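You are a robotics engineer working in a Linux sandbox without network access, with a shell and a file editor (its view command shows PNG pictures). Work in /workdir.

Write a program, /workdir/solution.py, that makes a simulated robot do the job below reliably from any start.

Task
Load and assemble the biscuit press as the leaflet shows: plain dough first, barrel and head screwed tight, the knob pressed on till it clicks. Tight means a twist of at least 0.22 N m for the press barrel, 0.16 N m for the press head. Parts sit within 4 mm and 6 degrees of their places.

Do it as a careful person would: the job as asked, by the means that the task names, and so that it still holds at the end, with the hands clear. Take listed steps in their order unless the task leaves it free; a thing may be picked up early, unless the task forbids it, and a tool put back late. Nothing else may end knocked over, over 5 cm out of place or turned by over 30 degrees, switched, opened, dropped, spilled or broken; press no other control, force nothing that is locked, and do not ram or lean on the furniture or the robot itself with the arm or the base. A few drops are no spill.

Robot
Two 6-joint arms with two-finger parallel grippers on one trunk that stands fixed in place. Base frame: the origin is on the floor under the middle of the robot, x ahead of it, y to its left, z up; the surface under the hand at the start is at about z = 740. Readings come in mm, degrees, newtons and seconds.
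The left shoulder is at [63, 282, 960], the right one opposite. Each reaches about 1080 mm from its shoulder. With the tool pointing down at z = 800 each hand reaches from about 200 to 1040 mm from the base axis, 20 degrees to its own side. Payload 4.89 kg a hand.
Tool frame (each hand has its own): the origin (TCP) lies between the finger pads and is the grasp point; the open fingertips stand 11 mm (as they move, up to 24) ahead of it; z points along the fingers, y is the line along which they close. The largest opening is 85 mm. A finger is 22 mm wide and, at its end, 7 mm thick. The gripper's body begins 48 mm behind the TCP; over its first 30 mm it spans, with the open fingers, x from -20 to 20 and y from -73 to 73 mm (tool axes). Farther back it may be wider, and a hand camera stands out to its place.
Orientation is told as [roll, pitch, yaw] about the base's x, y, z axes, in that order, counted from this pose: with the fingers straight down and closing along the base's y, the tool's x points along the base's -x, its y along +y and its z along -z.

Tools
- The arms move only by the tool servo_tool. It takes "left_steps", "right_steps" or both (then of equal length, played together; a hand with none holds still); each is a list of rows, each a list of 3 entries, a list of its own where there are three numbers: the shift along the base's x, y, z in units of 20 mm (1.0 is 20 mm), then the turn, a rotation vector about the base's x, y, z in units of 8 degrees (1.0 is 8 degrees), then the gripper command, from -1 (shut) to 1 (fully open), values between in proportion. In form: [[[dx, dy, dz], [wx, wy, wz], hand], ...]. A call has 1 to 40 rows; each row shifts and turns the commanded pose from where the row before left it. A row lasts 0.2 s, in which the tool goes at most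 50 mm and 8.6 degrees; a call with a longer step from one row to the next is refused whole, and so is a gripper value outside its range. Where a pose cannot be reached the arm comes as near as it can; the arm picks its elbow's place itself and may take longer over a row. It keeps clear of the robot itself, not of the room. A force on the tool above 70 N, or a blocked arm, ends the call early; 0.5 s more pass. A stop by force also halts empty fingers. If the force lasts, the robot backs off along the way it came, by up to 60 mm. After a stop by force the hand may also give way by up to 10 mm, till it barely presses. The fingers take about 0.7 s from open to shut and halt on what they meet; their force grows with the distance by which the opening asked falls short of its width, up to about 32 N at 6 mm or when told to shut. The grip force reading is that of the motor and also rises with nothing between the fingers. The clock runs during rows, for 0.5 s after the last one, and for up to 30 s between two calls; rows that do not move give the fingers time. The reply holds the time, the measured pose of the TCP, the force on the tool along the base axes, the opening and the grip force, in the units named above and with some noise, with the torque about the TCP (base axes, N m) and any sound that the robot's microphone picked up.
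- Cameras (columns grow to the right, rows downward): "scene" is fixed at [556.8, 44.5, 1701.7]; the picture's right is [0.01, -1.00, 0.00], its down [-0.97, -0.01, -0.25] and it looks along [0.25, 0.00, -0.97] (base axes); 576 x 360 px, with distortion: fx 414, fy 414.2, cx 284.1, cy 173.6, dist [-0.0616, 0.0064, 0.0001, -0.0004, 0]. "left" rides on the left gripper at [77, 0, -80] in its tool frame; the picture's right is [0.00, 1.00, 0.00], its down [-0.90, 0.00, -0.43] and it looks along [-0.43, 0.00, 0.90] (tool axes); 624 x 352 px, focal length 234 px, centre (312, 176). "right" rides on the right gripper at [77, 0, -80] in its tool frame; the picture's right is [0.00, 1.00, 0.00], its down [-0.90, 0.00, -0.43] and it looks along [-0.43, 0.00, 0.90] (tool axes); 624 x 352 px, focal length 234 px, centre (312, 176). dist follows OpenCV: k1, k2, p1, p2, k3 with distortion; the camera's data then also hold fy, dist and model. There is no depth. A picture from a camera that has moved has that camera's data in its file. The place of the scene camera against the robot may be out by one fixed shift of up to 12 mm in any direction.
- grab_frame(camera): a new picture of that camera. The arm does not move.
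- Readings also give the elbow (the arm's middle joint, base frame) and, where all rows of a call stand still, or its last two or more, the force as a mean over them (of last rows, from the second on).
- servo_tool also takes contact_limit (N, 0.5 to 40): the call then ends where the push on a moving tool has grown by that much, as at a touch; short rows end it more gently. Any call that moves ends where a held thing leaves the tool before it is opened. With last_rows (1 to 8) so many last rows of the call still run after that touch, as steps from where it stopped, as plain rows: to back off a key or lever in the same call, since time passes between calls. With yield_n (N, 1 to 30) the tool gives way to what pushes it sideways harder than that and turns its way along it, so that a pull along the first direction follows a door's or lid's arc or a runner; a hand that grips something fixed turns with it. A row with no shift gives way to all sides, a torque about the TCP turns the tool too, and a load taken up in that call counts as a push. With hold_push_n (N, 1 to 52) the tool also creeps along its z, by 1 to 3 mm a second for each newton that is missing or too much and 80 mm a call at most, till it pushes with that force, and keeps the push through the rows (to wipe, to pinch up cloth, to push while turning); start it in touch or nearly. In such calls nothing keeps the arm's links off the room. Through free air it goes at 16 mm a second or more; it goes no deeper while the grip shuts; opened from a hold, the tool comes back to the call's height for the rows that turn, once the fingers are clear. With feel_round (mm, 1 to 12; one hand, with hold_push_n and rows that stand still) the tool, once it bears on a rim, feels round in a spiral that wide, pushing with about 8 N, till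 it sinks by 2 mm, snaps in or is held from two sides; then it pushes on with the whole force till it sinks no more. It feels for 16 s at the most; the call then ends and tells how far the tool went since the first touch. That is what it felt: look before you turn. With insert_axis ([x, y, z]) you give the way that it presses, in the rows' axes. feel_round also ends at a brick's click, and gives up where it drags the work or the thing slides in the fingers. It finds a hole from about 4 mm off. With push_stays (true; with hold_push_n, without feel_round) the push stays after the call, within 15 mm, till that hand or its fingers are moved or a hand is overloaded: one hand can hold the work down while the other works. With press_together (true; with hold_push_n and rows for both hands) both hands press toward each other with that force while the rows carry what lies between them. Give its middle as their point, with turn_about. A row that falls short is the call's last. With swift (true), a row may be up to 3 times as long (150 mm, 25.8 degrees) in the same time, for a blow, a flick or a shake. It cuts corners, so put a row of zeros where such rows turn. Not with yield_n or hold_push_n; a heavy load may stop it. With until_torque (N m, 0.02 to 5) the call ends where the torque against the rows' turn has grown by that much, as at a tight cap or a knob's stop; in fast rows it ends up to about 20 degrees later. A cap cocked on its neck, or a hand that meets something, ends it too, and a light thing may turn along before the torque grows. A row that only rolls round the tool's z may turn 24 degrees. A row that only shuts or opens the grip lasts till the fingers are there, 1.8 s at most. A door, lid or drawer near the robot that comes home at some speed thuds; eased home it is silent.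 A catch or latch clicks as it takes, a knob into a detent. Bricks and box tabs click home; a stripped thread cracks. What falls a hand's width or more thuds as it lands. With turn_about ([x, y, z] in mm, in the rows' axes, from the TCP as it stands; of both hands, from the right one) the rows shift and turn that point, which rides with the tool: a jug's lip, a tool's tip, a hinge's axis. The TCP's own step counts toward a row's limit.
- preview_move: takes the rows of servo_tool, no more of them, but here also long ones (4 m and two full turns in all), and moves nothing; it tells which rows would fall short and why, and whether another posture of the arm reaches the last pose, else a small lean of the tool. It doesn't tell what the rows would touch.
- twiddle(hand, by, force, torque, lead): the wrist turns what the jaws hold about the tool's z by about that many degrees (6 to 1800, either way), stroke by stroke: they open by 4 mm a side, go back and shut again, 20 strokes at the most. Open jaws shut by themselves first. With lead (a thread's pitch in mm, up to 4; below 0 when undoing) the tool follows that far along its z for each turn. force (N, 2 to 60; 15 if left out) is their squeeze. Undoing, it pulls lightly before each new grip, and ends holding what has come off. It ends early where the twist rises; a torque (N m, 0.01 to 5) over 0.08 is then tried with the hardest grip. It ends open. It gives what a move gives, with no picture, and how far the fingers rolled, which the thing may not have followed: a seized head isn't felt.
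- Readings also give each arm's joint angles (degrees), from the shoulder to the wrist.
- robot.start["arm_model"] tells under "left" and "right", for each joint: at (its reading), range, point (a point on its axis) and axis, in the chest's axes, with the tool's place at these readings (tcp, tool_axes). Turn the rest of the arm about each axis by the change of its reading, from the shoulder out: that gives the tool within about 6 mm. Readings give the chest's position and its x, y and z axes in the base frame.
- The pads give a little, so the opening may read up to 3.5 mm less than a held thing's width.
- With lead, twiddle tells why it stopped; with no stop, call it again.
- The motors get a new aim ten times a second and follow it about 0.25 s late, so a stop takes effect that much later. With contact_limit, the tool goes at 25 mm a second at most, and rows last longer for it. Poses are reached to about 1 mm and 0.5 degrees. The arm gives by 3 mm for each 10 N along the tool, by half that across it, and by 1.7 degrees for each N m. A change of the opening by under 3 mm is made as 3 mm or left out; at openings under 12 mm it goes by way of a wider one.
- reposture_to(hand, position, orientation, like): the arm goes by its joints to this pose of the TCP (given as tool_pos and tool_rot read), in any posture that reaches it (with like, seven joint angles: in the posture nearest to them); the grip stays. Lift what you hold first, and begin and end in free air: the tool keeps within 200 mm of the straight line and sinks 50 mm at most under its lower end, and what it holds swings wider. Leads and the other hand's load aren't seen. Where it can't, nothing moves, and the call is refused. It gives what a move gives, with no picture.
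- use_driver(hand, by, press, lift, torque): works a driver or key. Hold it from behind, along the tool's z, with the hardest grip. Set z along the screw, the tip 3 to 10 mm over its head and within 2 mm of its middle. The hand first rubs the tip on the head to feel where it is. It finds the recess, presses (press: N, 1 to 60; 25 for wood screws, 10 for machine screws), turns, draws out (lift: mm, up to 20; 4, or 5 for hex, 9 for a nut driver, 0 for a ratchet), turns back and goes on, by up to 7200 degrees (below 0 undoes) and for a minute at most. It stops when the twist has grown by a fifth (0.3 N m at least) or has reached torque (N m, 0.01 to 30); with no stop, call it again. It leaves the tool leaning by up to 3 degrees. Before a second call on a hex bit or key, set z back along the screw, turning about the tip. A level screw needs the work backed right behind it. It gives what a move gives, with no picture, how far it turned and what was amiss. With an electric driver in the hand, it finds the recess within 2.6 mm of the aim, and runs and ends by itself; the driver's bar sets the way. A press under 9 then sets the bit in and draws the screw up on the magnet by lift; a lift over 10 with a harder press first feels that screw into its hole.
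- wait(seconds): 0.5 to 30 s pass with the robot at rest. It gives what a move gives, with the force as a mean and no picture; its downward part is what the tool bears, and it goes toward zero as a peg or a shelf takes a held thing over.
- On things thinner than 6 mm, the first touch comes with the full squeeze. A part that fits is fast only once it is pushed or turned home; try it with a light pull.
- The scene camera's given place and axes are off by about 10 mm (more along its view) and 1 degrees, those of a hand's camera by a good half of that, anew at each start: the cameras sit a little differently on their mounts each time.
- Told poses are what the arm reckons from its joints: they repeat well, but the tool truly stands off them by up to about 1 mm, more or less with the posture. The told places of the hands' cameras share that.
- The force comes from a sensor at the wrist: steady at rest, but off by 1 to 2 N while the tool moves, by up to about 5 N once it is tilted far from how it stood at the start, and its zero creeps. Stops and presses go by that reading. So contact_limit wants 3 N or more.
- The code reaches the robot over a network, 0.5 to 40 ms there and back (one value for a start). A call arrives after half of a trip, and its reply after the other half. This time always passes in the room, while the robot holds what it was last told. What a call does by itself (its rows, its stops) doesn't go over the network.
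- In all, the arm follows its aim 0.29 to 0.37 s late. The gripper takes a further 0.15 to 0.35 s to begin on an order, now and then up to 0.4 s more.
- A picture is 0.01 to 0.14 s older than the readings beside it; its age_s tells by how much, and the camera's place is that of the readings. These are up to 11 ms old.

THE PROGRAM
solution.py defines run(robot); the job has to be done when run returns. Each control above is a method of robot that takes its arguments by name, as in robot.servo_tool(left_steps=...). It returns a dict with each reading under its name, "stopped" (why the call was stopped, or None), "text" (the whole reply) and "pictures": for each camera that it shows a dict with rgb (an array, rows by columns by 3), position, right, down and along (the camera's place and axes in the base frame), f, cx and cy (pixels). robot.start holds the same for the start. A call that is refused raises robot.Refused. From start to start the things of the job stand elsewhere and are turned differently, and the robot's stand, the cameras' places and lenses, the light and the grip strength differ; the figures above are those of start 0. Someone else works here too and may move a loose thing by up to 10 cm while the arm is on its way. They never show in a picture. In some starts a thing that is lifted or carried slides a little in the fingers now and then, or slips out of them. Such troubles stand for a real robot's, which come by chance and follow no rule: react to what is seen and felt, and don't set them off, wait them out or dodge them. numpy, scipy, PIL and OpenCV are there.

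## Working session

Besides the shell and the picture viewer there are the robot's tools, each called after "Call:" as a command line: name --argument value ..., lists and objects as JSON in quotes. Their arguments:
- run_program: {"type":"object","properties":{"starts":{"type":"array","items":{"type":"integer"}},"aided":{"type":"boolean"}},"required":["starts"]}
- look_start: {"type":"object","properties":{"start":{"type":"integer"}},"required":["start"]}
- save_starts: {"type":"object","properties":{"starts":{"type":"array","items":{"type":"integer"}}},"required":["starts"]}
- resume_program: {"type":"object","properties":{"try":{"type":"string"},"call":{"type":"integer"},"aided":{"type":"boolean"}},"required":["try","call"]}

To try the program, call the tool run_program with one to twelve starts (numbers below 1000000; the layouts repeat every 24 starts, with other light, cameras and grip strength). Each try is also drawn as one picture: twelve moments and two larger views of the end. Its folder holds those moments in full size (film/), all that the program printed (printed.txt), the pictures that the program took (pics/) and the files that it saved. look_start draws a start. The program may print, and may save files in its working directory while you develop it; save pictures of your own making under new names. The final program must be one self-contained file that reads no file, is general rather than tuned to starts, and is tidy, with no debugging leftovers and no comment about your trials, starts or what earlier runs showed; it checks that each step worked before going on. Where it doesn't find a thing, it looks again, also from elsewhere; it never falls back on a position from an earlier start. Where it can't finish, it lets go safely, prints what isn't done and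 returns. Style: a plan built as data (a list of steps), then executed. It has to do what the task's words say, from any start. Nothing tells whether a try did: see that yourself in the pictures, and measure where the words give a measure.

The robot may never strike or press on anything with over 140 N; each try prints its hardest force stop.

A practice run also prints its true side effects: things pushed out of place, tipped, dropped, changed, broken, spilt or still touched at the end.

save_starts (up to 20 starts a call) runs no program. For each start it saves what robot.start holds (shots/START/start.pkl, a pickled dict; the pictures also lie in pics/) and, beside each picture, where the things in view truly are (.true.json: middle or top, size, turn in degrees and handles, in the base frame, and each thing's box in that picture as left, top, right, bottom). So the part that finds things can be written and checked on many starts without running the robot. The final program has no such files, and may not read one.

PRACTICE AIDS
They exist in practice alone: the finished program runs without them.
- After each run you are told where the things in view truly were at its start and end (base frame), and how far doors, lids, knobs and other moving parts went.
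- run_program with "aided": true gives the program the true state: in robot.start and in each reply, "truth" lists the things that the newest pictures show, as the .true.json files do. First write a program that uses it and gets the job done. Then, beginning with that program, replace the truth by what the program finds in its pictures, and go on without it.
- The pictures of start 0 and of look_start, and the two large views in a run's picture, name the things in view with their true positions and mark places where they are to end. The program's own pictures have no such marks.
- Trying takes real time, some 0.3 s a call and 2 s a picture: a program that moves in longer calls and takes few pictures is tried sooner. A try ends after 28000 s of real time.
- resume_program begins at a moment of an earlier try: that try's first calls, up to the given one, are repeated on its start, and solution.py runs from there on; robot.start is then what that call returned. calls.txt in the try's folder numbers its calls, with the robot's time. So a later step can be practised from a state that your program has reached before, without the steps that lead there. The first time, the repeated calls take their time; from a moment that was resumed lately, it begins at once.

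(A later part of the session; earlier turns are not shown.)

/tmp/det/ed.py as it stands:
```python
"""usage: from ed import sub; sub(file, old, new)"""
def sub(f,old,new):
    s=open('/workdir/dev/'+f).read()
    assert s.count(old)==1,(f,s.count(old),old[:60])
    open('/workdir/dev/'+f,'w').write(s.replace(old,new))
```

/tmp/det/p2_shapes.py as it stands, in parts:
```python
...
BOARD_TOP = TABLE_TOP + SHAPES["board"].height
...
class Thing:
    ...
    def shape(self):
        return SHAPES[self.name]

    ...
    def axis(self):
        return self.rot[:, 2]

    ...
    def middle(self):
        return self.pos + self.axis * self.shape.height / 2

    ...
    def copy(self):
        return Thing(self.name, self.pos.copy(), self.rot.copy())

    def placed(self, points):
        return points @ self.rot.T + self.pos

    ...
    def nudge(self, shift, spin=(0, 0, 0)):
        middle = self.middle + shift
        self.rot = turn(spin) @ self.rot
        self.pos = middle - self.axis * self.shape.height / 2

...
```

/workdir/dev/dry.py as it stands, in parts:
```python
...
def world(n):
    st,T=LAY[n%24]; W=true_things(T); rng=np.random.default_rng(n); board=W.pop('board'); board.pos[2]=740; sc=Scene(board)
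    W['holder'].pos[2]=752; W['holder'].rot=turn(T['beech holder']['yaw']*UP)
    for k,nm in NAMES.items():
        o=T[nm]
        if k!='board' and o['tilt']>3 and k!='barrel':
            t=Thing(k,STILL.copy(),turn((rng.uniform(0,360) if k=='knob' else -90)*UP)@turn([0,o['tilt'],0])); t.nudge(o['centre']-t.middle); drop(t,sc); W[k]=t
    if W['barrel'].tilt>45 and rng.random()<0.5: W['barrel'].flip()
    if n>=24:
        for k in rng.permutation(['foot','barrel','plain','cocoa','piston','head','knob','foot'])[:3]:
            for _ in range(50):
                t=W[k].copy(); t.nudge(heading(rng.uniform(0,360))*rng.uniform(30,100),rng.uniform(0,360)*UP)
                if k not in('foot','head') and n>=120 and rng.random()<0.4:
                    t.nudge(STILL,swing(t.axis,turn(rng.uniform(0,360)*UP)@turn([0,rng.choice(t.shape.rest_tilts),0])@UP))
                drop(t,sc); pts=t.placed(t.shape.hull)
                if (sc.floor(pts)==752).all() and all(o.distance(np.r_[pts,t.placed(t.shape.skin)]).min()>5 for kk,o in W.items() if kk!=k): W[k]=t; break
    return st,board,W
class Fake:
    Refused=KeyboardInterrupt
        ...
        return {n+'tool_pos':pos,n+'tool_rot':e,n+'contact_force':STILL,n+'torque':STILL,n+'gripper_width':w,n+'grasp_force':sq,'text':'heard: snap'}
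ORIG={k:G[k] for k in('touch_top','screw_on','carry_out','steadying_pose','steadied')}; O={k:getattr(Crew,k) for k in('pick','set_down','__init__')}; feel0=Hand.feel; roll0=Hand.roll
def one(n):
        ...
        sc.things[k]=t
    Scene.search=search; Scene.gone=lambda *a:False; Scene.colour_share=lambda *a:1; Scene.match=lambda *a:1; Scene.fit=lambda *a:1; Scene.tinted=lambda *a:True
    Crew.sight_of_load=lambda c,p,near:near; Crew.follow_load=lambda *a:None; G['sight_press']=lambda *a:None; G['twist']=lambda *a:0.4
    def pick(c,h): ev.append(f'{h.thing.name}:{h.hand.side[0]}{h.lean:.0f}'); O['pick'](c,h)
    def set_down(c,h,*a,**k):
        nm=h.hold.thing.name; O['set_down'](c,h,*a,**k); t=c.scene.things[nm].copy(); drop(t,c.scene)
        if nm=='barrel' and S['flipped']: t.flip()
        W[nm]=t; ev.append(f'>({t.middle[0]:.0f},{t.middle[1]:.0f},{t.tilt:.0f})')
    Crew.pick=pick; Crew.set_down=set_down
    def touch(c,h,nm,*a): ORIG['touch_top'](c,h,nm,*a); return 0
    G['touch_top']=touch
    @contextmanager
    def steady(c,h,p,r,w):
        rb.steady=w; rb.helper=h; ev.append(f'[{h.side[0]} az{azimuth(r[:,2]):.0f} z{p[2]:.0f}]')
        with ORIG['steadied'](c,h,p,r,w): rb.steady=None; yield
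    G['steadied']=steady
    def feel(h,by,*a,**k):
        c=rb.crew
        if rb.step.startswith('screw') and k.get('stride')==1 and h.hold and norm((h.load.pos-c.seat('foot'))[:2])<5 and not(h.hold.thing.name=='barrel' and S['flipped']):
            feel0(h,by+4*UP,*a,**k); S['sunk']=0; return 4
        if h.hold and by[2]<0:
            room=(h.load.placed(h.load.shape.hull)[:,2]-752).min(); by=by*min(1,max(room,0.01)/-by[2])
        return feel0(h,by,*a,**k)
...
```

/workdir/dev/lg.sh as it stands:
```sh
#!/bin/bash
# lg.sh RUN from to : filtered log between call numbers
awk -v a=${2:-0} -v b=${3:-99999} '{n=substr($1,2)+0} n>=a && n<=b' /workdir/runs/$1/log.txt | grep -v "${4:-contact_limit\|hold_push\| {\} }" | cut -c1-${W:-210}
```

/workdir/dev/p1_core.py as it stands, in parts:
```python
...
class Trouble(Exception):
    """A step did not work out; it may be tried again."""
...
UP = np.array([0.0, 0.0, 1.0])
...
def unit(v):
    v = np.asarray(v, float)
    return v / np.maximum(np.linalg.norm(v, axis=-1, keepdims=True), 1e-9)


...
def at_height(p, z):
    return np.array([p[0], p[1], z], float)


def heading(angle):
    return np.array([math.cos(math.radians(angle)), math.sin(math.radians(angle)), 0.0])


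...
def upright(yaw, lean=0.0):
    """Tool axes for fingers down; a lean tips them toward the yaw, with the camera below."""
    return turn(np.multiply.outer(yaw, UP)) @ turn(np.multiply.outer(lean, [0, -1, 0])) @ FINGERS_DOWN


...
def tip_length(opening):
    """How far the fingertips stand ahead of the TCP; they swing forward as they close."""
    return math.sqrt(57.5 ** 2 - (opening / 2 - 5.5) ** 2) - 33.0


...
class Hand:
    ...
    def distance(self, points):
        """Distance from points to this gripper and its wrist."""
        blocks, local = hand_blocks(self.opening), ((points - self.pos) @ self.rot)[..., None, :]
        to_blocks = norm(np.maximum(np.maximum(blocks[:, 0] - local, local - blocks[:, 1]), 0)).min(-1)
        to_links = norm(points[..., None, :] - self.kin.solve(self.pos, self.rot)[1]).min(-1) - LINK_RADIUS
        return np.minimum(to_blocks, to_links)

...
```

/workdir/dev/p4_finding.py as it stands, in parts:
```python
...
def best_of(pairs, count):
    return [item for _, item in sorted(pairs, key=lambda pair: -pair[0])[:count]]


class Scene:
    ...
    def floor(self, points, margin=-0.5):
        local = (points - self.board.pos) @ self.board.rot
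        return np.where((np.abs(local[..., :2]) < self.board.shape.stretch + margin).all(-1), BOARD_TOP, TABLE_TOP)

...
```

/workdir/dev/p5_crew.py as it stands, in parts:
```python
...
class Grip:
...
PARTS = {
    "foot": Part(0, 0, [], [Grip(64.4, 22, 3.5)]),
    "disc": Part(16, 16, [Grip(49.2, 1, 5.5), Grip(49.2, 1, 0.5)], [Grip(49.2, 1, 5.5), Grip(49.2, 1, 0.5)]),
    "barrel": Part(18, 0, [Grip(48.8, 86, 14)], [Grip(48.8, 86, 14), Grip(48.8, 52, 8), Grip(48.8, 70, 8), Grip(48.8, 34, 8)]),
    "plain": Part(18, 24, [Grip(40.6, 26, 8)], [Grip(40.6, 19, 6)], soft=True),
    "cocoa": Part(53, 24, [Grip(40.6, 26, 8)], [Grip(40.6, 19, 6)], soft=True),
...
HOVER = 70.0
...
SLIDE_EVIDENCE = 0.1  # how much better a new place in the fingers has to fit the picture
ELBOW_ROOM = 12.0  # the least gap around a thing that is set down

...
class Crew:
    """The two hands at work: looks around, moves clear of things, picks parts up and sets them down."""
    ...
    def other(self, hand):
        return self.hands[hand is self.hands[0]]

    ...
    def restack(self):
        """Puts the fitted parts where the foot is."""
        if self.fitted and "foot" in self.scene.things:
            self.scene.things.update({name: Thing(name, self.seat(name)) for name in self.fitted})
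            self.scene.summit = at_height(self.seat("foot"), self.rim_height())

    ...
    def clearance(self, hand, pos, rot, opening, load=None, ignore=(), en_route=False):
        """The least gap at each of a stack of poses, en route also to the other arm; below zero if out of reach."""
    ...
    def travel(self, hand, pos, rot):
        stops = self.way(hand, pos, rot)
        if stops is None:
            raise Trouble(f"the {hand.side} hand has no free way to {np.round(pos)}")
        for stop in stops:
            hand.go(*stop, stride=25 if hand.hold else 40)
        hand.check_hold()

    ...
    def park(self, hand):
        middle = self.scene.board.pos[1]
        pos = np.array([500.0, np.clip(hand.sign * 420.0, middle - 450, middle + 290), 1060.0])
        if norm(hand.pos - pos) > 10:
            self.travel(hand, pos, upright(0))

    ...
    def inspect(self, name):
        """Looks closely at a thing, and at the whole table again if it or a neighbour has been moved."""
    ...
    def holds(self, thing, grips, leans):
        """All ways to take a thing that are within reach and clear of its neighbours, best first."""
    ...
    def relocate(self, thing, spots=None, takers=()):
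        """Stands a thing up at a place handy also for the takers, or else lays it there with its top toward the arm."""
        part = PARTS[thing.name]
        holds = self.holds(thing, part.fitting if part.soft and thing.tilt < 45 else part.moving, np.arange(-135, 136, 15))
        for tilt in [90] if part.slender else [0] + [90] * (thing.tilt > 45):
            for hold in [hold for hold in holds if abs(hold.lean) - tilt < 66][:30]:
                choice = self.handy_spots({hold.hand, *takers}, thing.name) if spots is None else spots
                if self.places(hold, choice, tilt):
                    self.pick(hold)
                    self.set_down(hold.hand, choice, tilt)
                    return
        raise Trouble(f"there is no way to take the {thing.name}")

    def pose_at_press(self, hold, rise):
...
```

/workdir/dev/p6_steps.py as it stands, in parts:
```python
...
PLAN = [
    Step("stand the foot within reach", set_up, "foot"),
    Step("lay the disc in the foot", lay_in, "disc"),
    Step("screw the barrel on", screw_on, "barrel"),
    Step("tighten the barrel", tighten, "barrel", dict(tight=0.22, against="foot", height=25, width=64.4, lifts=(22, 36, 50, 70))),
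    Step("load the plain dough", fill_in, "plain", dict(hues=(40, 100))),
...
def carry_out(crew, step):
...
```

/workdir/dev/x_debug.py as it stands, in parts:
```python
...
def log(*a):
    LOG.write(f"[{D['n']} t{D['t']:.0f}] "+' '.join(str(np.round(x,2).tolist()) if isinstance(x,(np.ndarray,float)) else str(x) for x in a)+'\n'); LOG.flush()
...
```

View /workdir/v.png

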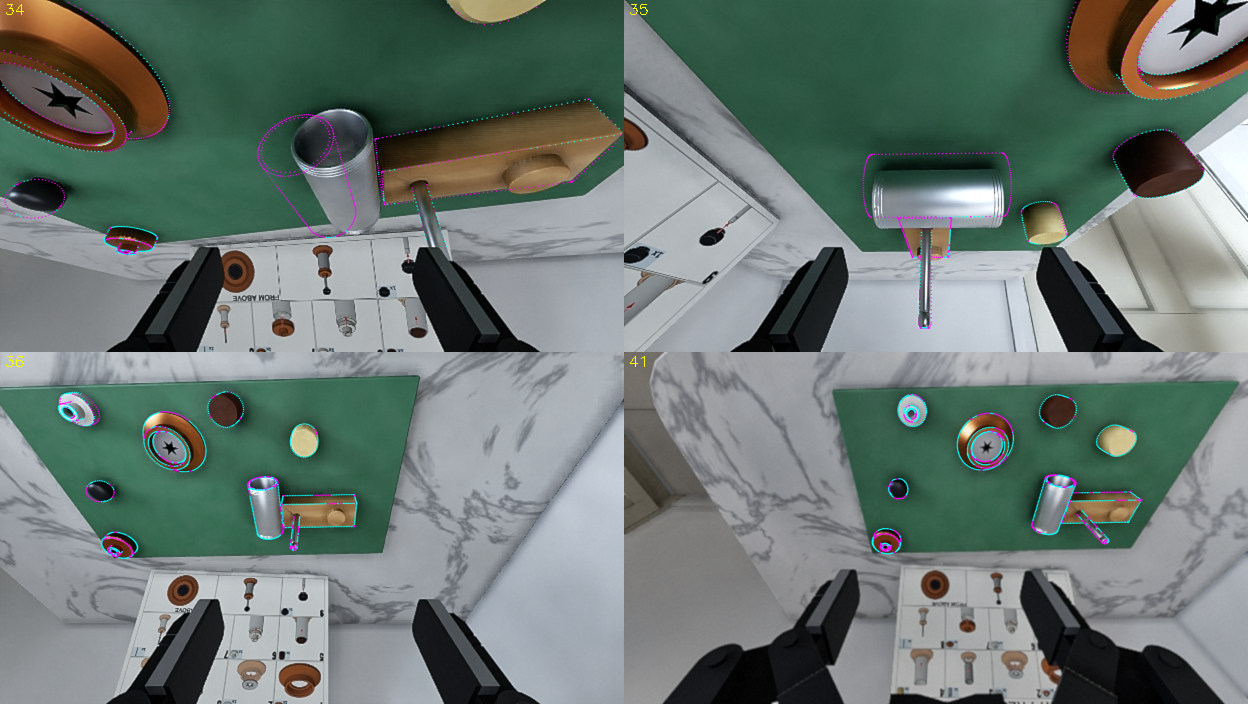

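```bash
cd /workdir && cat dev/p2_shapes.py && sed -n 1,140p dev/p4_finding.py
```

```text
# ---------------------------------------------------------------------------------- the things

class Shape:
    """A solid of revolution about z, or with a stretch a block with rounded corners.

    The profile lists (radius, height) corners: along the underside outward, up, and back in.
    """
    CELL, MARGIN, FACETS = 0.25, 50.0, 48

    def __init__(self, colour, profile, stretch=(0.0, 0.0), pitch=3.0):
        self.colour, self.profile, self.stretch = colour, np.array(profile, float), np.array(stretch)
        self.radius, self.height = self.profile.max(0)
        self.extent = math.hypot(self.radius + norm(self.stretch), self.height / 2)
        self.build_field()
        self.build_edges(pitch)
        self.build_skin()
        hull = cv2.convexHull(np.float32([*self.profile, (0, 0), (0, self.height)]))[:, 0]
        self.rest_tilts = [0.0] + [math.degrees(math.atan2(dz, dr)) for dr, dz in np.roll(hull, -1, 0) - hull
                                   if dz > 8] + [180.0]

    def build_field(self):
        size = ((self.profile.max(0) + 2 * self.MARGIN) / self.CELL).astype(int)
        solid = np.zeros(size[::-1], np.uint8)
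        for half in (self.profile, self.profile * [-1, 1]):
            cv2.fillPoly(solid, [np.round((half + self.MARGIN) / self.CELL).astype(np.int32)], 1)
        away = lambda mask: cv2.distanceTransform(mask, cv2.DIST_L2, cv2.DIST_MASK_PRECISE)
        self.field = (away(1 - solid) - away(solid)) * self.CELL

    def build_edges(self, pitch):
        """Samples every edge of a mesh, with its direction and the normals of its two faces."""
        def circle(offset):
            angle = (np.arange(self.FACETS) + offset) * 2 * np.pi / self.FACETS
            return np.stack([np.cos(angle), np.sin(angle)], -1)

        def spin(section, ring, stretch):
            flat = section[:, None, :1] * ring + np.sign(ring) * stretch
            return np.concatenate([flat, np.broadcast_to(section[:, None, 1:], flat.shape[:2] + (1,))], -1)

        self.rings = spin(self.profile, circle(0.5), self.stretch)
        faces = spin(unit(np.roll(self.profile, -1, 0) - self.profile)[:, ::-1] * [1, -1], circle(1), 0)
        start = np.concatenate([self.rings, self.rings]).reshape(-1, 3)
        span = np.concatenate([np.roll(self.rings, -1, 1), np.roll(self.rings, -1, 0)]).reshape(-1, 3) - start
        sides = np.stack([np.concatenate([faces, faces]),
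                          np.concatenate([np.roll(faces, 1, 0), np.roll(faces, 1, 1)])], -2).reshape(-1, 2, 3)
        radius = self.profile[:, 0]
        real = np.repeat(np.r_[radius > 0, np.abs(faces[:, 0, 2]) < 0.99] & np.r_[radius >= 0, radius > 0], self.FACETS)
        count = np.ceil(norm(span) / pitch).astype(int) * real
        edge = np.repeat(np.arange(len(count)), count)
        share = np.concatenate([(np.arange(n) + 0.5) / n for n in count if n])
        self.points = start[edge] + share[:, None] * span[edge]
        self.spans, self.sides = span[edge] / count[edge, None], sides[edge]
        convex = (np.cross(self.sides[:, 1], self.sides[:, 0]) * self.spans).sum(-1) < 0
        self.crease = convex & ((self.sides[:, 0] * self.sides[:, 1]).sum(-1) < 0.6)

    def build_skin(self, count=120):
        """A few points spread evenly over the surface."""
        following = np.roll(self.profile, -1, 0)
        girth = self.profile[:, 0] + following[:, 0] + self.stretch.sum()
        area = np.r_[0, np.cumsum(norm(following - self.profile) * girth)]
        share = np.linspace(0, area[-1], count + 2)[1:-1]
        radius, z = (np.interp(share, area, np.r_[values, values[0]]) for values in self.profile.T)
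        ring = np.stack([np.cos(2.4 * np.arange(count)), np.sin(2.4 * np.arange(count))], -1)
        self.hull = self.rings[:, ::3].reshape(-1, 3)
        self.skin = np.c_[ring * radius[:, None] + np.clip(1.3 * ring, -1, 1) * self.stretch, z]

    def distance(self, points):
        """Signed distance of points in the shape's own frame."""
        flat = np.abs(points[..., :2]) - self.stretch if self.stretch.any() else points[..., :2]
        radius = norm(np.maximum(flat, 0)) if self.stretch.any() else norm(flat)
        cells = (np.stack([points[..., 2], radius], -1) + self.MARGIN) / self.CELL + 0.5
        inside = np.clip(cells, 0, np.array(self.field.shape) - 1)
        return self.field[inside[..., 0].astype(int), inside[..., 1].astype(int)] + norm(cells - inside) * self.CELL


DOUGH = [(0, 0), (18.4, 0), (19.4, 1), (20, 9), (20, 26), (19.4, 34), (18.4, 35), (0, 35)]
SHAPES = {
    "foot": Shape("copper", [(28, 0), (46, 0), (46, 3), (33.3, 14), (32.2, 17), (32.2, 27), (26.3, 27),
                             (25, 24.5), (25, 16), (18.7, 15.5), (18.7, 14.9)]),
    "disc": Shape("steel", [(0, 0), (24.6, 0), (24.6, 2), (0, 2)]),
    "barrel": Shape("steel", [(22, 0), (24.4, 0), (24.4, 100), (22, 100)]),
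    "plain": Shape("yellow", DOUGH),
    "cocoa": Shape("brown", DOUGH),
    "piston": Shape("white", [(0, 0), (21, 0), (21, 10), (11, 10), (11, 26), (7, 26), (5.6, 23), (5.6, 12), (0, 12)]),
    "head": Shape("copper", [(25, 0), (29.8, 0), (29.8, 13.5), (28.4, 16), (11, 16), (11, 26), (6.6, 26),
                             (5.6, 24), (5.6, 10), (25, 10)]),
    "rod": Shape("steel", [(0, 0), (3, 0), (5, 3), (5, 107.5), (3.5, 110), (0, 110)]),
    "knob": Shape("black", [(0, 0), (11.5, 0), (11.5, 3), (17.5, 9.5), (17.5, 18.5), (15.3, 21.7), (3, 25), (0, 25)]),
    "holder": Shape("tan", [(0, 0), (1, 0), (1, 30), (0, 30)], stretch=(64, 24)),
    "board": Shape("green", [(0, 0), (1, 0), (1, 12), (0, 12)], stretch=(162.8, 296.7), pitch=8),
}
TABLE_TOP = 740.0
BOARD_TOP = TABLE_TOP + SHAPES["board"].height


@dataclass(eq=False)
class Thing:
    name: str
    pos: np.ndarray  # the middle of its underside
    rot: np.ndarray = field(default_factory=lambda: np.eye(3))

    @property
    def shape(self):
        return SHAPES[self.name]

    @property
    def axis(self):
        return self.rot[:, 2]

    @property
    def middle(self):
        return self.pos + self.axis * self.shape.height / 2

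    @property
    def tilt(self):
        return angle_between(self.axis, UP)

    def copy(self):
        return Thing(self.name, self.pos.copy(), self.rot.copy())

    def placed(self, points):
        return points @ self.rot.T + self.pos

    def carried(self, pos, rot):
        """The thing as it stands when the frame that it is given in has this pose."""
        return Thing(self.name, rot @ self.pos + pos, rot @ self.rot)

    def seen_from(self, pos, rot):
        return Thing(self.name, (self.pos - pos) @ rot, rot.T @ self.rot)

    def distance(self, points):
        return self.shape.distance((points - self.pos) @ self.rot)

    def nudge(self, shift, spin=(0, 0, 0)):
        middle = self.middle + shift
        self.rot = turn(spin) @ self.rot
        self.pos = middle - self.axis * self.shape.height / 2

    def flip(self):
        self.nudge(STILL, 180 * self.rot[:, 0])

    def hides(self, points, eye, margin):
        """Which points it hides from the eye."""
        ray = unit(eye - points)
        along = ((self.middle - points) * ray).sum(-1)
        room = self.shape.extent ** 2 - ((self.middle - points) ** 2).sum(-1) + along ** 2
        half = np.sqrt(np.maximum(room, 0))
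        top = self.placed(self.shape.rings)[..., 2].max()
        first, last = np.maximum(along - half, 1.5), np.minimum(along + half, (top - points[:, 2]) / np.maximum(ray[:, 2], 0.01))
        near = np.flatnonzero((room > 0) & (last > first))
        depth = np.linspace(first[near], last[near], 48).T
        hidden = np.zeros(len(points), bool)
        hidden[near] = self.distance(points[near, None] + depth[..., None] * ray[near, None]).min(-1, initial=9) < margin
        return hidden


# ------------------------------------------------------------------------------------- finding

# The shades of each colour: mean, then spread, of log brightness, redness and yellowness.
COLOURS = {
    "marble": [(-0.15, 0.0, 0.0, 0.35, 0.015, 0.015)],
    "green": [(-0.75, -0.15, 0.10, 0.45, 0.025, 0.02)],
    "copper": [(-1.3, 0.32, 0.17, 0.45, 0.10, 0.04), (-0.7, 0.23, 0.16, 0.3, 0.045, 0.022),
               (-0.2, 0.15, 0.14, 0.3, 0.05, 0.025)],
    "yellow": [(0.0, 0.025, 0.10, 0.25, 0.015, 0.02), (-0.55, 0.04, 0.14, 0.35, 0.02, 0.025)],
    "brown": [(-1.4, 0.18, 0.07, 0.45, 0.06, 0.025), (-2.3, 0.10, 0.04, 0.3, 0.05, 0.025)],
    "white": [(0.1, -0.01, 0.0, 0.2, 0.012, 0.012), (-0.6, -0.01, 0.015, 0.35, 0.02, 0.02)],
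    "steel": [(-0.1, -0.01, 0.0, 0.35, 0.015, 0.015), (-0.8, -0.05, 0.04, 0.5, 0.05, 0.03),
              (-1.8, -0.15, 0.11, 0.45, 0.06, 0.04)],
    "black": [(-1.65, 0.0, 0.0, 0.5, 0.025, 0.025)],
    "tan": [(-0.5, 0.10, 0.125, 0.33, 0.022, 0.02)],
}
SEARCH_ORDER = ["foot", "holder", "head", "plain", "cocoa", "knob", "barrel", "disc", "rod", "piston"]
IN_HOLDER = {"disc": (30.0, 40.0), "rod": (40.0, 6.0)}  # distance from its middle, height of the underside
TWO_ENDED = ("disc", "barrel", "plain", "cocoa")  # both ends look alike
TOP_GUESS = heading(-55) + 3 * UP  # until more is known, the end that points this way is taken for the top
GOOD_MATCH, SURE_MATCH = 0.3, 0.6
MIRAGE = {"barrel": 0.1, "disc": 0.2, "rod": 0.33}  # what bare steel can gain from edges that are not its own
PROPPED = (70, 110, 155)  # tilts at which a thing may lie against another
LEANING = 27.0  # the tilt of a thing that stands half off the board
WORK_AREA = (195.0, 460.0)  # half its depth and width, around the board's middle
LEAFLET_FOOT, WALL = 168.0, 570.0  # ahead of and to the left of the board's middle
DOOR_LEVER = np.array([-350.0, 590.0, 280.0])  # from the board's middle


def find_board(pictures):
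    """The board, roughly, from its green; None unless the pictures show all of it."""
    cell, origin = 4.0, np.array([200.0, -1000.0])
    seen = np.zeros((500, 300), np.uint8)
    ground = np.stack([*np.meshgrid(np.arange(300), np.arange(500)), np.zeros(seen.shape)], -1) * cell
    for picture in pictures:
        red, green, blue = np.moveaxis(cv2.GaussianBlur(picture.rgb.astype(np.float32), (0, 0), 1.0), -1, 0)
        mask = ((green > 1.25 * red + 4) & (green > 1.08 * blue + 2)).astype(np.uint8)
        seen |= picture.sample(mask, picture.project(ground + at_height(origin, BOARD_TOP)))
    count, labels, stats, _ = cv2.connectedComponentsWithStats(cv2.morphologyEx(seen, cv2.MORPH_OPEN, np.ones((3, 3))))
    if count < 2:
        return None
    patch = np.argwhere(labels == 1 + stats[1:, cv2.CC_STAT_AREA].argmax())[:, ::-1] * cell + origin
    centre, size, angle = cv2.minAreaRect(patch.astype(np.float32))
    if norm(np.sort(size) - 2 * SHAPES["board"].stretch) > 60:
        return None
    return Thing("board", at_height(centre, TABLE_TOP), turn(((angle + 45) % 90 - 45) * UP))


def peaks(score, count, apart):
    score, found = score.copy(), []
    for _ in range(count):
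        found.append(np.unravel_index(score.argmax(), score.shape))
        cv2.circle(score, (int(found[-1][1]), int(found[-1][0])), int(apart), -1e9, -1)
    return found


def best_of(pairs, count):
    return [item for _, item in sorted(pairs, key=lambda pair: -pair[0])[:count]]


class Scene:
    """What is known of the things on the table, and how to find them in pictures."""

    def __init__(self, board):
        self.board = board
        self.things = {}
        self.tops = dict.fromkeys(TWO_ENDED, TOP_GUESS)
        self.white = {}  # each camera's colour of the table top
        self.summit = None  # the middle of the top of the half-built press

    def floor(self, points, margin=-0.5):
        local = (points - self.board.pos) @ self.board.rot
        return np.where((np.abs(local[..., :2]) < self.board.shape.stretch + margin).all(-1), BOARD_TOP, TABLE_TOP)

    def gap(self, points, ignore, most):
        """Distance to the nearest thing, to the leaflet that leans behind the board, or to the wall and its door."""
        x, y, z = np.moveaxis((points - self.board.pos) @ self.board.rot, -1, 0)
        to_room = [0.8 * (LEAFLET_FOOT - x) + 0.6 * z, WALL - y, norm((points - self.board.pos - DOOR_LEVER) * [0.5, 1, 1]) - 80]
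        gap = np.minimum(np.minimum.reduce(to_room), most)
        for thing in self.others(*ignore):
            (x0, y0, z0), reach = (thing.middle - self.board.pos) @ self.board.rot, thing.shape.extent + most
            near = (z < z0 + reach) & (np.abs(y - y0) < reach) & (np.abs(x - x0) < reach)
            gap[near] = np.minimum(gap[near], thing.distance(points[near]))
        return gap

    def others(self, *names):
        return [thing for name, thing in self.things.items() if name not in names]

    def calibrate(self, pictures, hands):
        """Corrects the cameras' places by the board's edges and takes their white from the table top."""
        rough, fits = find_board(pictures) or self.board, []
        for ahead in (0, 8, -8):  # a fit can catch on the table's edge, which runs close beside the board's
            board = rough.copy()
            board.nudge(ahead * heading(0))
            for hand in hands:
                hand.lens_fix, hand.lens_trust = np.zeros(6), np.diag(1 / LENS_SPREAD)
            adjust([board], pictures, [], standing_at(TABLE_TOP), (14, 10, 7, 5, 3, 2), hands)
            fits.append((self.outline(board, pictures), board, [(hand.lens_fix, hand.lens_trust) for hand in hands]))
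        _, self.board, lenses = max(fits, key=lambda fit: fit[0])
        for hand, lens in zip(hands, lenses):
            hand.lens_fix, hand.lens_trust = lens
        strip = self.board.placed(np.array([[x, y * side, 0.0] for x in range(-140, 141, 10)
                                            for y in range(315, 376, 10) for side in (-1, 1)]))
        for hand in hands:
            views = [(picture, picture.project(strip)) for picture in pictures if picture.hand is hand]
            shades = [picture.sample(picture.rgb, pixels)[picture.sample(picture.open, pixels) > 0] for picture, pixels in views]
            self.white[hand.side] = np.median(np.vstack(shades), 0).astype(np.float32)

    def odds(self, picture, colour):
        """For each pixel, the log odds that it shows this colour and not the bare board or table."""
        if not picture.odds:
            rgb = cv2.GaussianBlur(picture.rgb.astype(np.float32), (0, 0), 0.8) / self.white[picture.hand.side]
            total = rgb.sum(-1) + 0.15
            looks = np.dstack([np.log(total / 3.15), -np.diff(rgb) / total[..., None]])
            chance = {name: sum((1 + (((looks - shade[:3]) / shade[3:]) ** 2).sum(-1) / 6) ** -4.5 / shade[3:].prod()
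                                for shade in np.float32(shades)) / len(shades) for name, shades in COLOURS.items()}
            bare = (chance["green"] * picture.silhouette(self.board, 3)
                    + chance["marble"] * ~picture.silhouette(self.board, -3)
                    + 0.1 * (sum(chance.values()) - chance["steel"]) + 5)
            chance["steel"] += chance["white"] + 0.3 * chance["black"] + 0.4 * bare  # it mirrors what is around it
            picture.odds = {name: np.log(np.minimum(value / bare, 10) + 0.1) * picture.open for name, value in chance.items()}
        return picture.odds[colour]

    def tinted(self, picture, points, hues):
        """Whether the points have a hue in this range, from red at 0 to yellow at 90, however dark they are."""
        rgb = picture.sample(picture.rgb, picture.project(points)).mean(0) / self.white[picture.hand.side]
        tint = -np.diff(rgb) / rgb.sum()
        return norm(tint) > 0.04 and hues[0] < azimuth(tint) < hues[1]

    def unexplained(self, picture, name):
        """The odds for a thing's colour, but nothing where another known thing is seen."""
        odds = self.odds(picture, SHAPES[name].colour).copy()
        for other in self.others(name, *["holder"] * (name in IN_HOLDER)):
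            odds[picture.silhouette(other, 1)] = 0
        return odds

    def seat_in_holder(self, thing):
        """The height at which the holder would carry the thing, if it is over the holder."""
```

```bash
cd /workdir/dev && python - <<'E'
from ed import sub
sub('p5_crew.py','[Grip(48.8, 86, 14), Grip(48.8, 52, 8), Grip(48.8, 70, 8), Grip(48.8, 34, 8)]),','[Grip(48.8, 86, 14), *(Grip(48.8, height, 8) for height in (52, 70, 34, 16))]),')
sub('p5_crew.py','''ELBOW_ROOM = 12.0''','''SHOVE = 50.0  # how far a thing that is hemmed in is pushed
ELBOW_ROOM = 12.0''')
sub('p5_crew.py','''        raise Trouble(f"there is no way to take the {thing.name}")
''','''        self.shove(thing)

    def shove(self, thing):
        """Pushes a thing that no hand can take into the open, with the side of the shut fingers."""
        scene, skin = self.scene, thing.placed(np.vstack([thing.shape.hull, thing.shape.skin]))
        low, choices = skin[:, 2].min(), []
        for angle, hand, share in product(range(0, 360, 15), self.hands, (0.2, 0.7)):
            way, rot = heading(angle), upright(angle)
            track = np.linspace(0, SHOVE, 6)[:, None] * way
            room = scene.gap(skin + track[:, None], [thing.name], 40).min(1)
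            falls = low > BOARD_TOP + 3 or (scene.floor(skin + track[-1]) != scene.floor(skin)).mean() > 0.1
            behind = thing.middle - way * (((thing.middle - skin) @ way).max() + 16)
            start = at_height(behind, low + max(share * np.ptp(skin[:, 2]), 2) + tip_length(0))
            poses = start + np.vstack([track, HOVER / 2 * UP, HOVER * UP])
            gap = self.clearance(hand, poses, np.array([rot] * len(poses)), 0, ignore=[thing.name]).min()
            if gap > 3 and not falls and room.min() > min(room[0], 3) - 1.5:
                choices.append((room[-1] + min(gap, 10) - 5 * share, (hand, start, rot, way)))
        if not choices:
            raise Trouble(f"there is no way to take the {thing.name}")
        hand, start, rot, way = best_of(choices, 1)[0]
        self.park(self.other(hand))
        hand.asked = 0
        self.travel(hand, start + HOVER * UP, rot)
        if hand.feel(-HOVER * UP, limit=4, stride=4) < 2.5:
            hand.feel((SHOVE + 5) * way, limit=6, stride=3)
            thing.nudge(max((hand.pos - start) @ way - 5, 0) * way)
        hand.go(hand.pos - 4 * way + HOVER * UP, rot, stride=15)
''')
sub('dry.py',"    return st,board,W\n","""    if n>=240 and W['barrel'].tilt>45:
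        t=W['barrel']; w=unit(np.cross(t.axis,UP))*rng.choice([-1,1])
        for _ in range(60):
            pts=t.placed(np.r_[t.shape.hull,t.shape.skin])+w
            if (sc.floor(pts)!=752).any() or any(o.distance(pts).min()<0.5 for kk,o in W.items() if kk!='barrel'): break
            t.nudge(w)
    return st,board,W
""")
sub('dry.py',"for k in('pick','set_down','__init__')}","for k in('pick','set_down','__init__','shove')}")
sub('dry.py',"    Crew.pick=pick;","""    def shove(c,t):
        b=t.pos.copy(); out.append('shove '+t.name); O['shove'](c,t); W[t.name].nudge(t.pos-b); ev.append(f'shove{np.round(t.pos-b)}')
    Crew.shove=shove
    Crew.pick=pick;""")
E
cat > /tmp/e3.py <<'E'
def go(c):
    c.fitted=['disc']; c.restack()
    t=c.inspect('barrel'); log('holds',len(c.holds(t,PARTS['barrel'].moving,np.arange(-135,136,15))))
    c.shove(t); t=c.inspect('barrel'); log('holds',len(c.holds(t,PARTS['barrel'].moving,np.arange(-135,136,15))))
    for nm in ('knob','plain'):
        t=c.inspect(nm); c.shove(t); log('expected',t.middle); c.inspect(nm)
    for s in PLAN[2:]:
        if not carry_out(c,s): break
        print('done',s.words)
E
cd .. && python dev/res.py 063_start23 172 2 /tmp/e3.py; cd dev; (timeout 3000 python dry.py -q 0:24 240:336 > /tmp/dry.txt 2>&1 &)
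```

```text
2030 ../solution.py
```

Call:
resume_program --try "063_start23" --call 172 --aided true

```text
start 23: the program ran to its end; ended at 1545 s after 862 calls; force stops 0; side effects: none; picture: runs/067_start23/film.png
truly, at the start (base frame, mm): biscuit press foot middle [806.0, 62.0, 765.0], turned -14.0 degrees; star disc middle [853.0, 329.0, 793.0], turned -88.0 degrees; plain dough log middle [726.0, 274.0, 769.0], turned -115.0 degrees; cocoa dough log middle [684.0, 167.0, 769.0], turned -105.0 degrees; press piston middle [688.0, -48.0, 765.0], turned 67.0 degrees; press rod middle [855.0, 259.0, 813.0], turned -88.0 degrees; press barrel middle [844.0, 184.0, 776.0], turned 92.0 degrees; press head middle [947.0, -117.0, 765.0], turned -121.0 degrees; press knob middle [815.0, -79.0, 764.0], turned 63.0 degrees; beech holder middle [854.0, 299.0, 772.0], turned -88.0 degrees; green prep board middle [819.0, 138.0, 746.0], turned -88.0 degrees
truly, at the end (base frame, mm): biscuit press foot middle [741.0, 69.0, 765.0], turned -40.0 degrees; press piston middle [742.0, 69.0, 853.0], turned 72.0 degrees; press rod middle [742.0, 68.0, 907.0], turned -88.0 degrees; press barrel middle [741.0, 69.0, 820.0], turned -153.0 degrees; press head middle [741.0, 69.0, 874.0], turned 76.0 degrees; press knob middle [742.0, 69.0, 963.0], turned 122.0 degrees; green prep board middle [819.0, 138.0, 746.0], turned -88.0 degrees; beech holder middle [854.0, 299.0, 772.0], turned -88.0 degrees; biscuit press leaflet middle [1141.0, 112.0, 873.0], turned -93.0 degrees
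truly, parts that move: door turns from 0 (shut) to 100 (open) degrees: 0 at the start, 0 to 0 on the way, 0 at the end
screw the barrel on: the barrel takes no thread
done screw the barrel on
barrel tightened with 0.28 N m
done tighten the barrel
done load the plain dough
done load the cocoa dough
done put the piston in
done screw the head on
head tightened with 0.27 N m
done tighten the head
done put the rod in
done press the knob on
```

```bash
cd /workdir; cat /tmp/dry.txt; pgrep -f dry.py; W=200 dev/lg.sh 067_start23 0 1100 'contact_limit\|hold_push\| {\} \|press pic\|until_torque\|  load' | head -90
```

```text
8 ok picks 14 foot 752,-67 13s slack -4 hands (14, 'tighten the head') | screw the barrel on: the barrel takes no thread
11 ok picks 14 foot 778,-5 14s slack -3 hands (14, 'tighten the head') | screw the barrel on: the barrel takes no thread
20 ok picks 16 foot 752,-37 18s slack -2 hands (14, 'tighten the head') | screw the barrel on: the barrel takes no thread
244 ok picks 15 foot 782,-2 15s slack 0 hands (14, 'tighten the head') | screw the barrel on: the barrel takes no thread
246 ok picks 12 foot 706,-19 16s slack -2 hands (17, 'tighten the head') | screw the barrel on: the barrel takes no thread
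261 ok picks 14 foot 720,-80 17s slack -1 hands (17, 'tighten the head') | screw the barrel on: the barrel takes no thread
264 ok picks 13 foot 735,-63 19s slack 0 hands (17, 'tighten the head') | screw the barrel on: the barrel takes no thread
269 FAIL picks 57 foot 717,-92 99s slack -2 hands (22, 'tighten the barrel') | screw the barrel on: the barrel takes no thread | put the piston in: the piston does not stay upright
270 ok picks 14 foot 706,89 18s slack -2 hands (14, 'tighten the head') | screw the barrel on: the barrel takes no thread
272 ok picks 16 foot 768,5 20s slack -4 hands (14, 'tighten the head') | screw the barrel on: the barrel takes no thread
277 ok picks 16 foot 733,-72 26s slack -3 hands (17, 'tighten the head') | screw the barrel on: the barrel takes no thread
279 ok picks 15 foot 756,14 18s slack -1 hands (14, 'tighten the head') | screw the barrel on: the barrel takes no thread
281 ok picks 16 foot 715,-8 19s slack 2 hands (14, 'tighten the head') | screw the barrel on: the barrel takes no thread
284 ok picks 18 foot 752,-37 25s slack -2 hands (14, 'tighten the head') | screw the barrel on: the barrel takes no thread
287 ok picks 13 foot 723,59 19s slack 2 hands (14, 'tighten the head') | shove barrel
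296 ok picks 13 foot 752,-67 13s slack -4 hands (14, 'tighten the head') | screw the barrel on: the barrel takes no thread
303 ok picks 14 foot 757,2 16s slack -1 hands (14, 'tighten the head') | screw the barrel on: the barrel takes no thread
309 ok picks 14 foot 768,-8 15s slack 1 hands (14, 'tighten the head') | screw the barrel on: the barrel takes no thread
311 ok picks 15 foot 723,47 16s slack -3 hands (14, 'tighten the head') | screw the barrel on: the barrel takes no thread
316 ok picks 16 foot 698,70 17s slack -2 hands (14, 'tighten the head') | screw the barrel on: the barrel takes no thread
320 ok picks 15 foot 756,5 21s slack -4 hands (14, 'tighten the head') | screw the barrel on: the barrel takes no thread
321 FAIL picks 2 foot 771,-2 11s slack -1 hands (99, '') | shove barrel | screw the barrel on: there is no way to take the barrel
329 ok picks 17 foot 713,-32 21s slack -3 hands (14, 'tighten the head') | screw the barrel on: the barrel takes no thread
332 ok picks 17 foot 752,-37 17s slack -2 hands (14, 'tighten the head') | screw the barrel on: the barrel takes no thread
[180 t262] search barrel [0] 2 [843.0, 205.0, 776.0] err [-0.8, -0.6, -0.6] tilt 89.8/90 m=0.95 0.6s
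[180 t262] holds 6
[189 t284]   truth moved press barrel [844.0, 206.0, 777.0] [893.0, 207.0, 776.0] 90
[194 t292] search barrel [2] 2 [893.0, 207.0, 776.0] err [-0.3, 0.2, -0.1] tilt 89.8/90 m=1.08 2.4s
[194 t292] holds 7
[205 t316] search knob [4] 2 [815.0, -80.0, 764.0] err [0.0, -0.5, 0.5] tilt 0.0/0 m=0.76 0.7s
[210 t331] expected [864.5, -79.54, 764.5]
[214 t336]   truth moved press knob [815.0, -79.0, 764.0] [865.0, -81.0, 764.0] 0
[218 t342] search knob [6] 2 [865.0, -81.0, 764.0] err [-0.1, 0.4, 0.5] tilt 0.0/0 m=0.80 0.5s
[228 t361] search plain [8] 2 [726.0, 274.0, 770.0] err [-0.4, -0.3, 0.5] tilt 0.0/0 m=1.14 0.4s
[233 t376] expected [768.68, 298.6, 769.51]
[237 t383]   truth moved plain dough log [726.0, 274.0, 769.0] [769.0, 298.0, 769.0] 0
[240 t388] search plain [10] 2 [769.0, 298.0, 769.0] err [0.2, -0.0, 0.5] tilt 0.0/0 m=1.09 0.4s
[250 t401] search barrel [12] 2 [893.0, 207.0, 776.0] err [-0.4, -0.0, 0.0] tilt 89.8/90 m=0.99 0.8s
[250 t401] pick barrel left [928.62, 207.11, 783.45] yaw 0 slant 0 lean 90.0 open 64.8 cost 92.05
[264 t419] picked w 47.9 in hand [86.07, -0.0, 7.93] [-1.0, 0.0, -0.0]
[277 t441] set down barrel [813.8, 217.42, 776.07] 89.95
[281 t448]   truth moved press barrel [765.0, 204.0, 816.0] [766.0, 204.0, 776.0] 90
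[284 t454] search barrel [18] 2 [766.0, 204.0, 776.0] err [0.1, 0.2, 0.1] tilt 90.1/90 m=0.97 0.8s
[284 t454] pick barrel left [737.74, 196.48, 785.47] yaw 15 slant 45 lean -45.0 open 64.8 cost 51.67
[305 t477] picked w 47.9 in hand [-47.67, -0.14, 65.6] [0.69, 0.0, -0.73]
[315 t494] set down barrel [765.12, 203.39, 746.84] 0.2
[319 t501]   truth moved press barrel [766.0, 206.0, 842.0] [765.0, 205.0, 802.0] 180
[322 t506] search barrel [24] 2 [766.0, 205.0, 802.0] err [0.5, 0.2, -0.0] tilt 0.0/180 m=0.82 1.1s
[322 t506] pick barrel left [765.53, 205.16, 845.3] yaw 0 slant 0 lean 0.0 open 64.8 cost 1.29
[343 t530] picked w 47.9 in hand [0.52, -0.0, 93.3] [-0.0, 0.0, -1.0]
[375 t572] set down barrel [765.3, 204.26, 751.9] 0.1
[375 t572] !! TROUBLE <run_path>.Trouble: the barrel takes no thread
[379 t577] survey
[385 t583]   truth moved press barrel [766.0, 203.0, 842.0] [766.0, 204.0, 802.0] 180
[432 t664] search barrel [41] 2 [766.0, 204.0, 802.0] err [-0.0, 0.1, 0.0] tilt 180.0/180 m=0.85 1.0s
[432 t664] pick barrel left [754.47, 203.98, 806.65] yaw 1 slant 60 lean -120.0 open 64.8 cost 125.05
[453 t687] picked w 47.9 in hand [-44.75, 0.0, -12.08] [0.87, -0.0, 0.5]
[465 t705] set down barrel [809.34, 179.33, 776.77] 90.1
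[469 t710]   truth moved press barrel [766.0, 203.0, 816.0] [766.0, 204.0, 776.0] 90
[473 t716] search barrel [47] 2 [766.0, 204.0, 776.0] err [0.2, -0.2, 0.1] tilt 89.9/90 m=0.95 3.6s
[473 t716] pick barrel left [771.88, 200.52, 785.47] yaw -30 slant 45 lean -45.0 open 64.8 cost 53.91
[486 t736] picked w 47.9 in hand [-24.48, -0.0, 37.13] [0.71, 0.0, -0.7]
[498 t754] set down barrel [765.9, 204.19, 752.88] 0.16
[502 t760]   truth moved press barrel [765.0, 204.0, 841.0] [766.0, 204.0, 802.0] 0
[506 t766] search barrel [53] 2 [766.0, 204.0, 802.0] err [0.2, 0.1, 0.0] tilt 0.0/0 m=0.85 1.1s
[506 t766] pick barrel left [766.2, 204.15, 845.31] yaw 0 slant 0 lean 0.0 open 64.8 cost 1.34
[521 t784] picked w 48.8 in hand [-0.35, 0.0, 93.3] [0.0, -0.0, -1.0]
[558 t863] run down from 7.99 True 845.5
[560 t865] == end screw the barrel on True cpu 29s
[560 t865] steady right [743.05, 60.4, 801.31] 110 75 [9.0, 65.0, 58.0, 89.0, 18.0, 54.0]
[564 t870]   truth moved press barrel [739.0, 69.0, 859.0] [740.0, 69.0, 820.0] 0
[572 t882] steady right [742.87, 60.1, 801.31] 110 75 [9.0, 65.0, 58.0, 89.0, 18.0, 54.0]
[597 t926] == end tighten the barrel True cpu 0s
[606 t941] search plain [60] 2 [769.0, 298.0, 769.0] err [0.2, 0.3, 0.5] tilt 0.0/0 m=1.17 0.4s
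[606 t941] pick plain left [765.15, 298.32, 791.99] yaw 0 slant 16 lean 16.0 open 56.6 cost 17.31
[623 t962] preset 35.55 35.3
[650 t994] cradle 35.55 35.6 1.1
[655 t997] picked w 35.6 in hand [6.66, -0.0, 40.0] [-0.27, 0.0, -0.96]
[670 t1016]   truth moved plain dough log [740.0, 69.0, 918.0] [739.0, 68.0, 788.0] 0
[670 t1016] tint pic 66 (40, 100) True [0.25, 0.21, 0.12] 0.17 64
[670 t1016] == end load the plain dough True cpu 1s
[679 t1031] search cocoa [67] 2 [684.0, 167.0, 769.0] err [-0.0, -0.4, 0.5] tilt 0.0/0 m=0.97 0.4s
[679 t1031] pick cocoa left [679.98, 166.61, 791.99] yaw 0 slant 16 lean 16.0 open 56.6 cost 17.29
[696 t1052] preset 35.55 35.3
[717 t1078] cradle 35.55 36.0 1.6
[722 t1082] picked w 36.0 in hand [6.74, -0.0, 40.21] [-0.28, 0.0, -0.96]
[737 t1100]   truth moved cocoa dough log [741.0, 66.0, 918.0] [739.0, 68.0, 823.0] 0
[737 t1100] tint pic 73 (-10, 40) True [0.09, 0.06, 0.05] 0.16 10
[737 t1100] == end load the cocoa dough True cpu 2s
[746 t1116] search piston [74] 2 [688.0, -48.0, 765.0] err [0.0, -0.4, 0.0] tilt 0.0/0 m=0.77 0.8s
[746 t1116] pick piston right [688.04, -48.36, 792.24] yaw 0 slant 0 lean 0.0 open 38.0 cost 0.91
[759 t1132] picked w 21.1 in hand [0.21, 0.0, 39.79] [-0.0, -0.0, -1.0]
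[780 t1161] touch piston -0.51
[780 t1161] == end put the piston in True cpu 2s
[784 t1166]   truth moved press piston [739.0, 68.0, 912.0] [740.0, 68.0, 853.0] 0
[787 t1172] search head [80] 2 [948.0, -117.0, 765.0] err [1.0, 0.3, 0.0] tilt 0.0/0 m=0.76 1.1s
[787 t1172] pick head right [943.82, -116.75, 778.57] yaw 0 slant 15 lean 15.0 open 75.6 cost 18.55
[800 t1192] picked w 60.1 in hand [2.79, 0.0, 26.89] [-0.26, -0.0, -0.97]
[812 t1209] set down head [726.47, -121.32, 751.79] 0.22
[816 t1214]   truth moved press head [727.0, -122.0, 805.0] [726.0, -121.0, 765.0] 0
[819 t1219] search head [86] 2 [726.0, -121.0, 765.0] err [0.2, -0.5, -0.0] tilt 0.0/0 m=0.79 1.0s
[819 t1219] pick head right [726.15, -121.47, 774.11] yaw 0 slant 0 lean 0.0 open 75.6 cost 1.35
[832 t1235] picked w 59.7 in hand [0.02, 0.0, 22.1] [-0.0, -0.0, -1.0]
[870 t1316] run down from 7.12 True 870.2
[872 t1319] == end screw the head on True cpu 7s
[872 t1319] steady right [746.02, 58.13, 833.16] 115 75 [9.0, 67.0, 48.0, 69.0, 21.0, 43.0]
[878 t1330]   truth moved press head [740.0, 67.0, 913.0] [741.0, 69.0, 874.0] 0
[883 t1340] steady right [746.03, 58.15, 833.13] 115 75 [9.0, 67.0, 48.0, 69.0, 21.0, 43.0]
[906 t1378] == end tighten the head True cpu 0s
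[913 t1388] search rod [93] 2 [855.0, 259.0, 813.0] err [0.3, -0.2, -0.0] tilt 0.1/0 m=0.83 0.3s
[913 t1388] pick rod left [855.39, 258.73, 867.49] yaw 0 slant 0 lean 0.0 open 26.0 cost 1.34
[932 t1409] picked w 9.9 in hand [0.3, -0.0, 108.9] [0.0, 0.0, -1.0]
[956 t1444] touch rod 0.22
[956 t1444] == end put the rod in True cpu 2s
```

```bash
cd /workdir/dev && python dry.py -v 269 321 | cut -c1-900; cat > /tmp/w.py <<'E'
import sys; sys.path.insert(0,'/workdir/dev')
from dry import *
for n in map(int,sys.argv[1:]):
    st,b,W=world(n); print(n,'board',b.pos.round())
    for k,t in W.items(): print('  ',k,t.middle.round(),t.axis.round(2))
E
python /tmp/w.py 269 321
```

```text
269 FAIL picks 57 foot 717,-92 91s slack -2 hands (22, 'tighten the barrel') | screw the barrel on: the barrel takes no thread | put the piston in: the piston does not stay upright
    foot:r0 >(717,-92,0) disc:l0 barrel:l45 >(723,88,180) barrel:l0 >(723,88,180) barrel:l-120 >(723,88,90) barrel:l-45 >(723,88,0) barrel:l0 [r az120 z801] plain:l16 cocoa:r16 piston:r60 >(821,-191,90) piston:r45 >(821,-191,90) piston:r45 >(821,-191,90) piston:r45 >(821,-191,90) piston:r45 >(821,-191,90) piston:r45 >(821,-191,90) piston:r45 >(821,-191,90) piston:r45 >(821,-191,90) piston:r45 >(821,-191,90) piston:r45 >(821,-191,90) piston:r45 >(821,-191,90) piston:r45 >(821,-191,90) piston:r45 >(821,-191,90) piston:r45 >(821,-191,90) piston:r45 >(821,-191,90) piston:r45 >(821,-191,90) piston:r45 >(821,-191,90) piston:r45 >(821,-191,90) piston:r45 >(821,-191,90) piston:r45 >(821,-191,90) piston:r45 >(821,-191,90) piston:r45 >(821,-191,90) piston:r45 >(821,-191,90) piston:r45 >(821,-191,90) piston:r45 >(821,-191,90) piston:r45 >(821,-191,90) piston:r45 >(821,-191,90) piston:r45 >(821,-191
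321 FAIL picks 2 foot 771,-2 11s slack -1 hands (99, '') | shove barrel | screw the barrel on: there is no way to take the barrel
    foot:r0 >(771,-2,0) disc:l0
269 board [818. -31. 740.]
   foot [ 783. -166.  766.] [0. 0. 1.]
   disc [865. 157. 793.] [0. 0. 1.]
   plain [741. 183. 770.] [0. 0. 1.]
   cocoa [ 927. -281.  770.] [0. 0. 1.]
   piston [875. -92. 768.] [ 0.13 -0.84 -0.53]
   rod [862.  87. 813.] [0. 0. 1.]
   barrel [714.  19. 776.] [ 0.03  1.   -0.  ]
   head [ 695. -212.  765.] [0. 0. 1.]
   knob [ 771. -276.  769.] [-0.99 -0.13  0.  ]
   holder [864. 127. 767.] [0. 0. 1.]
321 board [797.  38. 740.]
   foot [870. -45. 766.] [0. 0. 1.]
   disc [834. 228. 793.] [0. 0. 1.]
   plain [679. 136. 770.] [0. 0. 1.]
   cocoa [666.  11. 770.] [0. 0. 1.]
   piston [709. -95. 765.] [0. 0. 1.]
   rod [835. 158. 813.] [0. 0. 1.]
   barrel [830. 104. 776.] [ 0.97 -0.24  0.  ]
   head [935. 150. 765.] [0. 0. 1.]
   holder [835. 198. 767.] [0. 0. 1.]
   knob [ 829. -229.  764.] [-0. -0. -1.]
```

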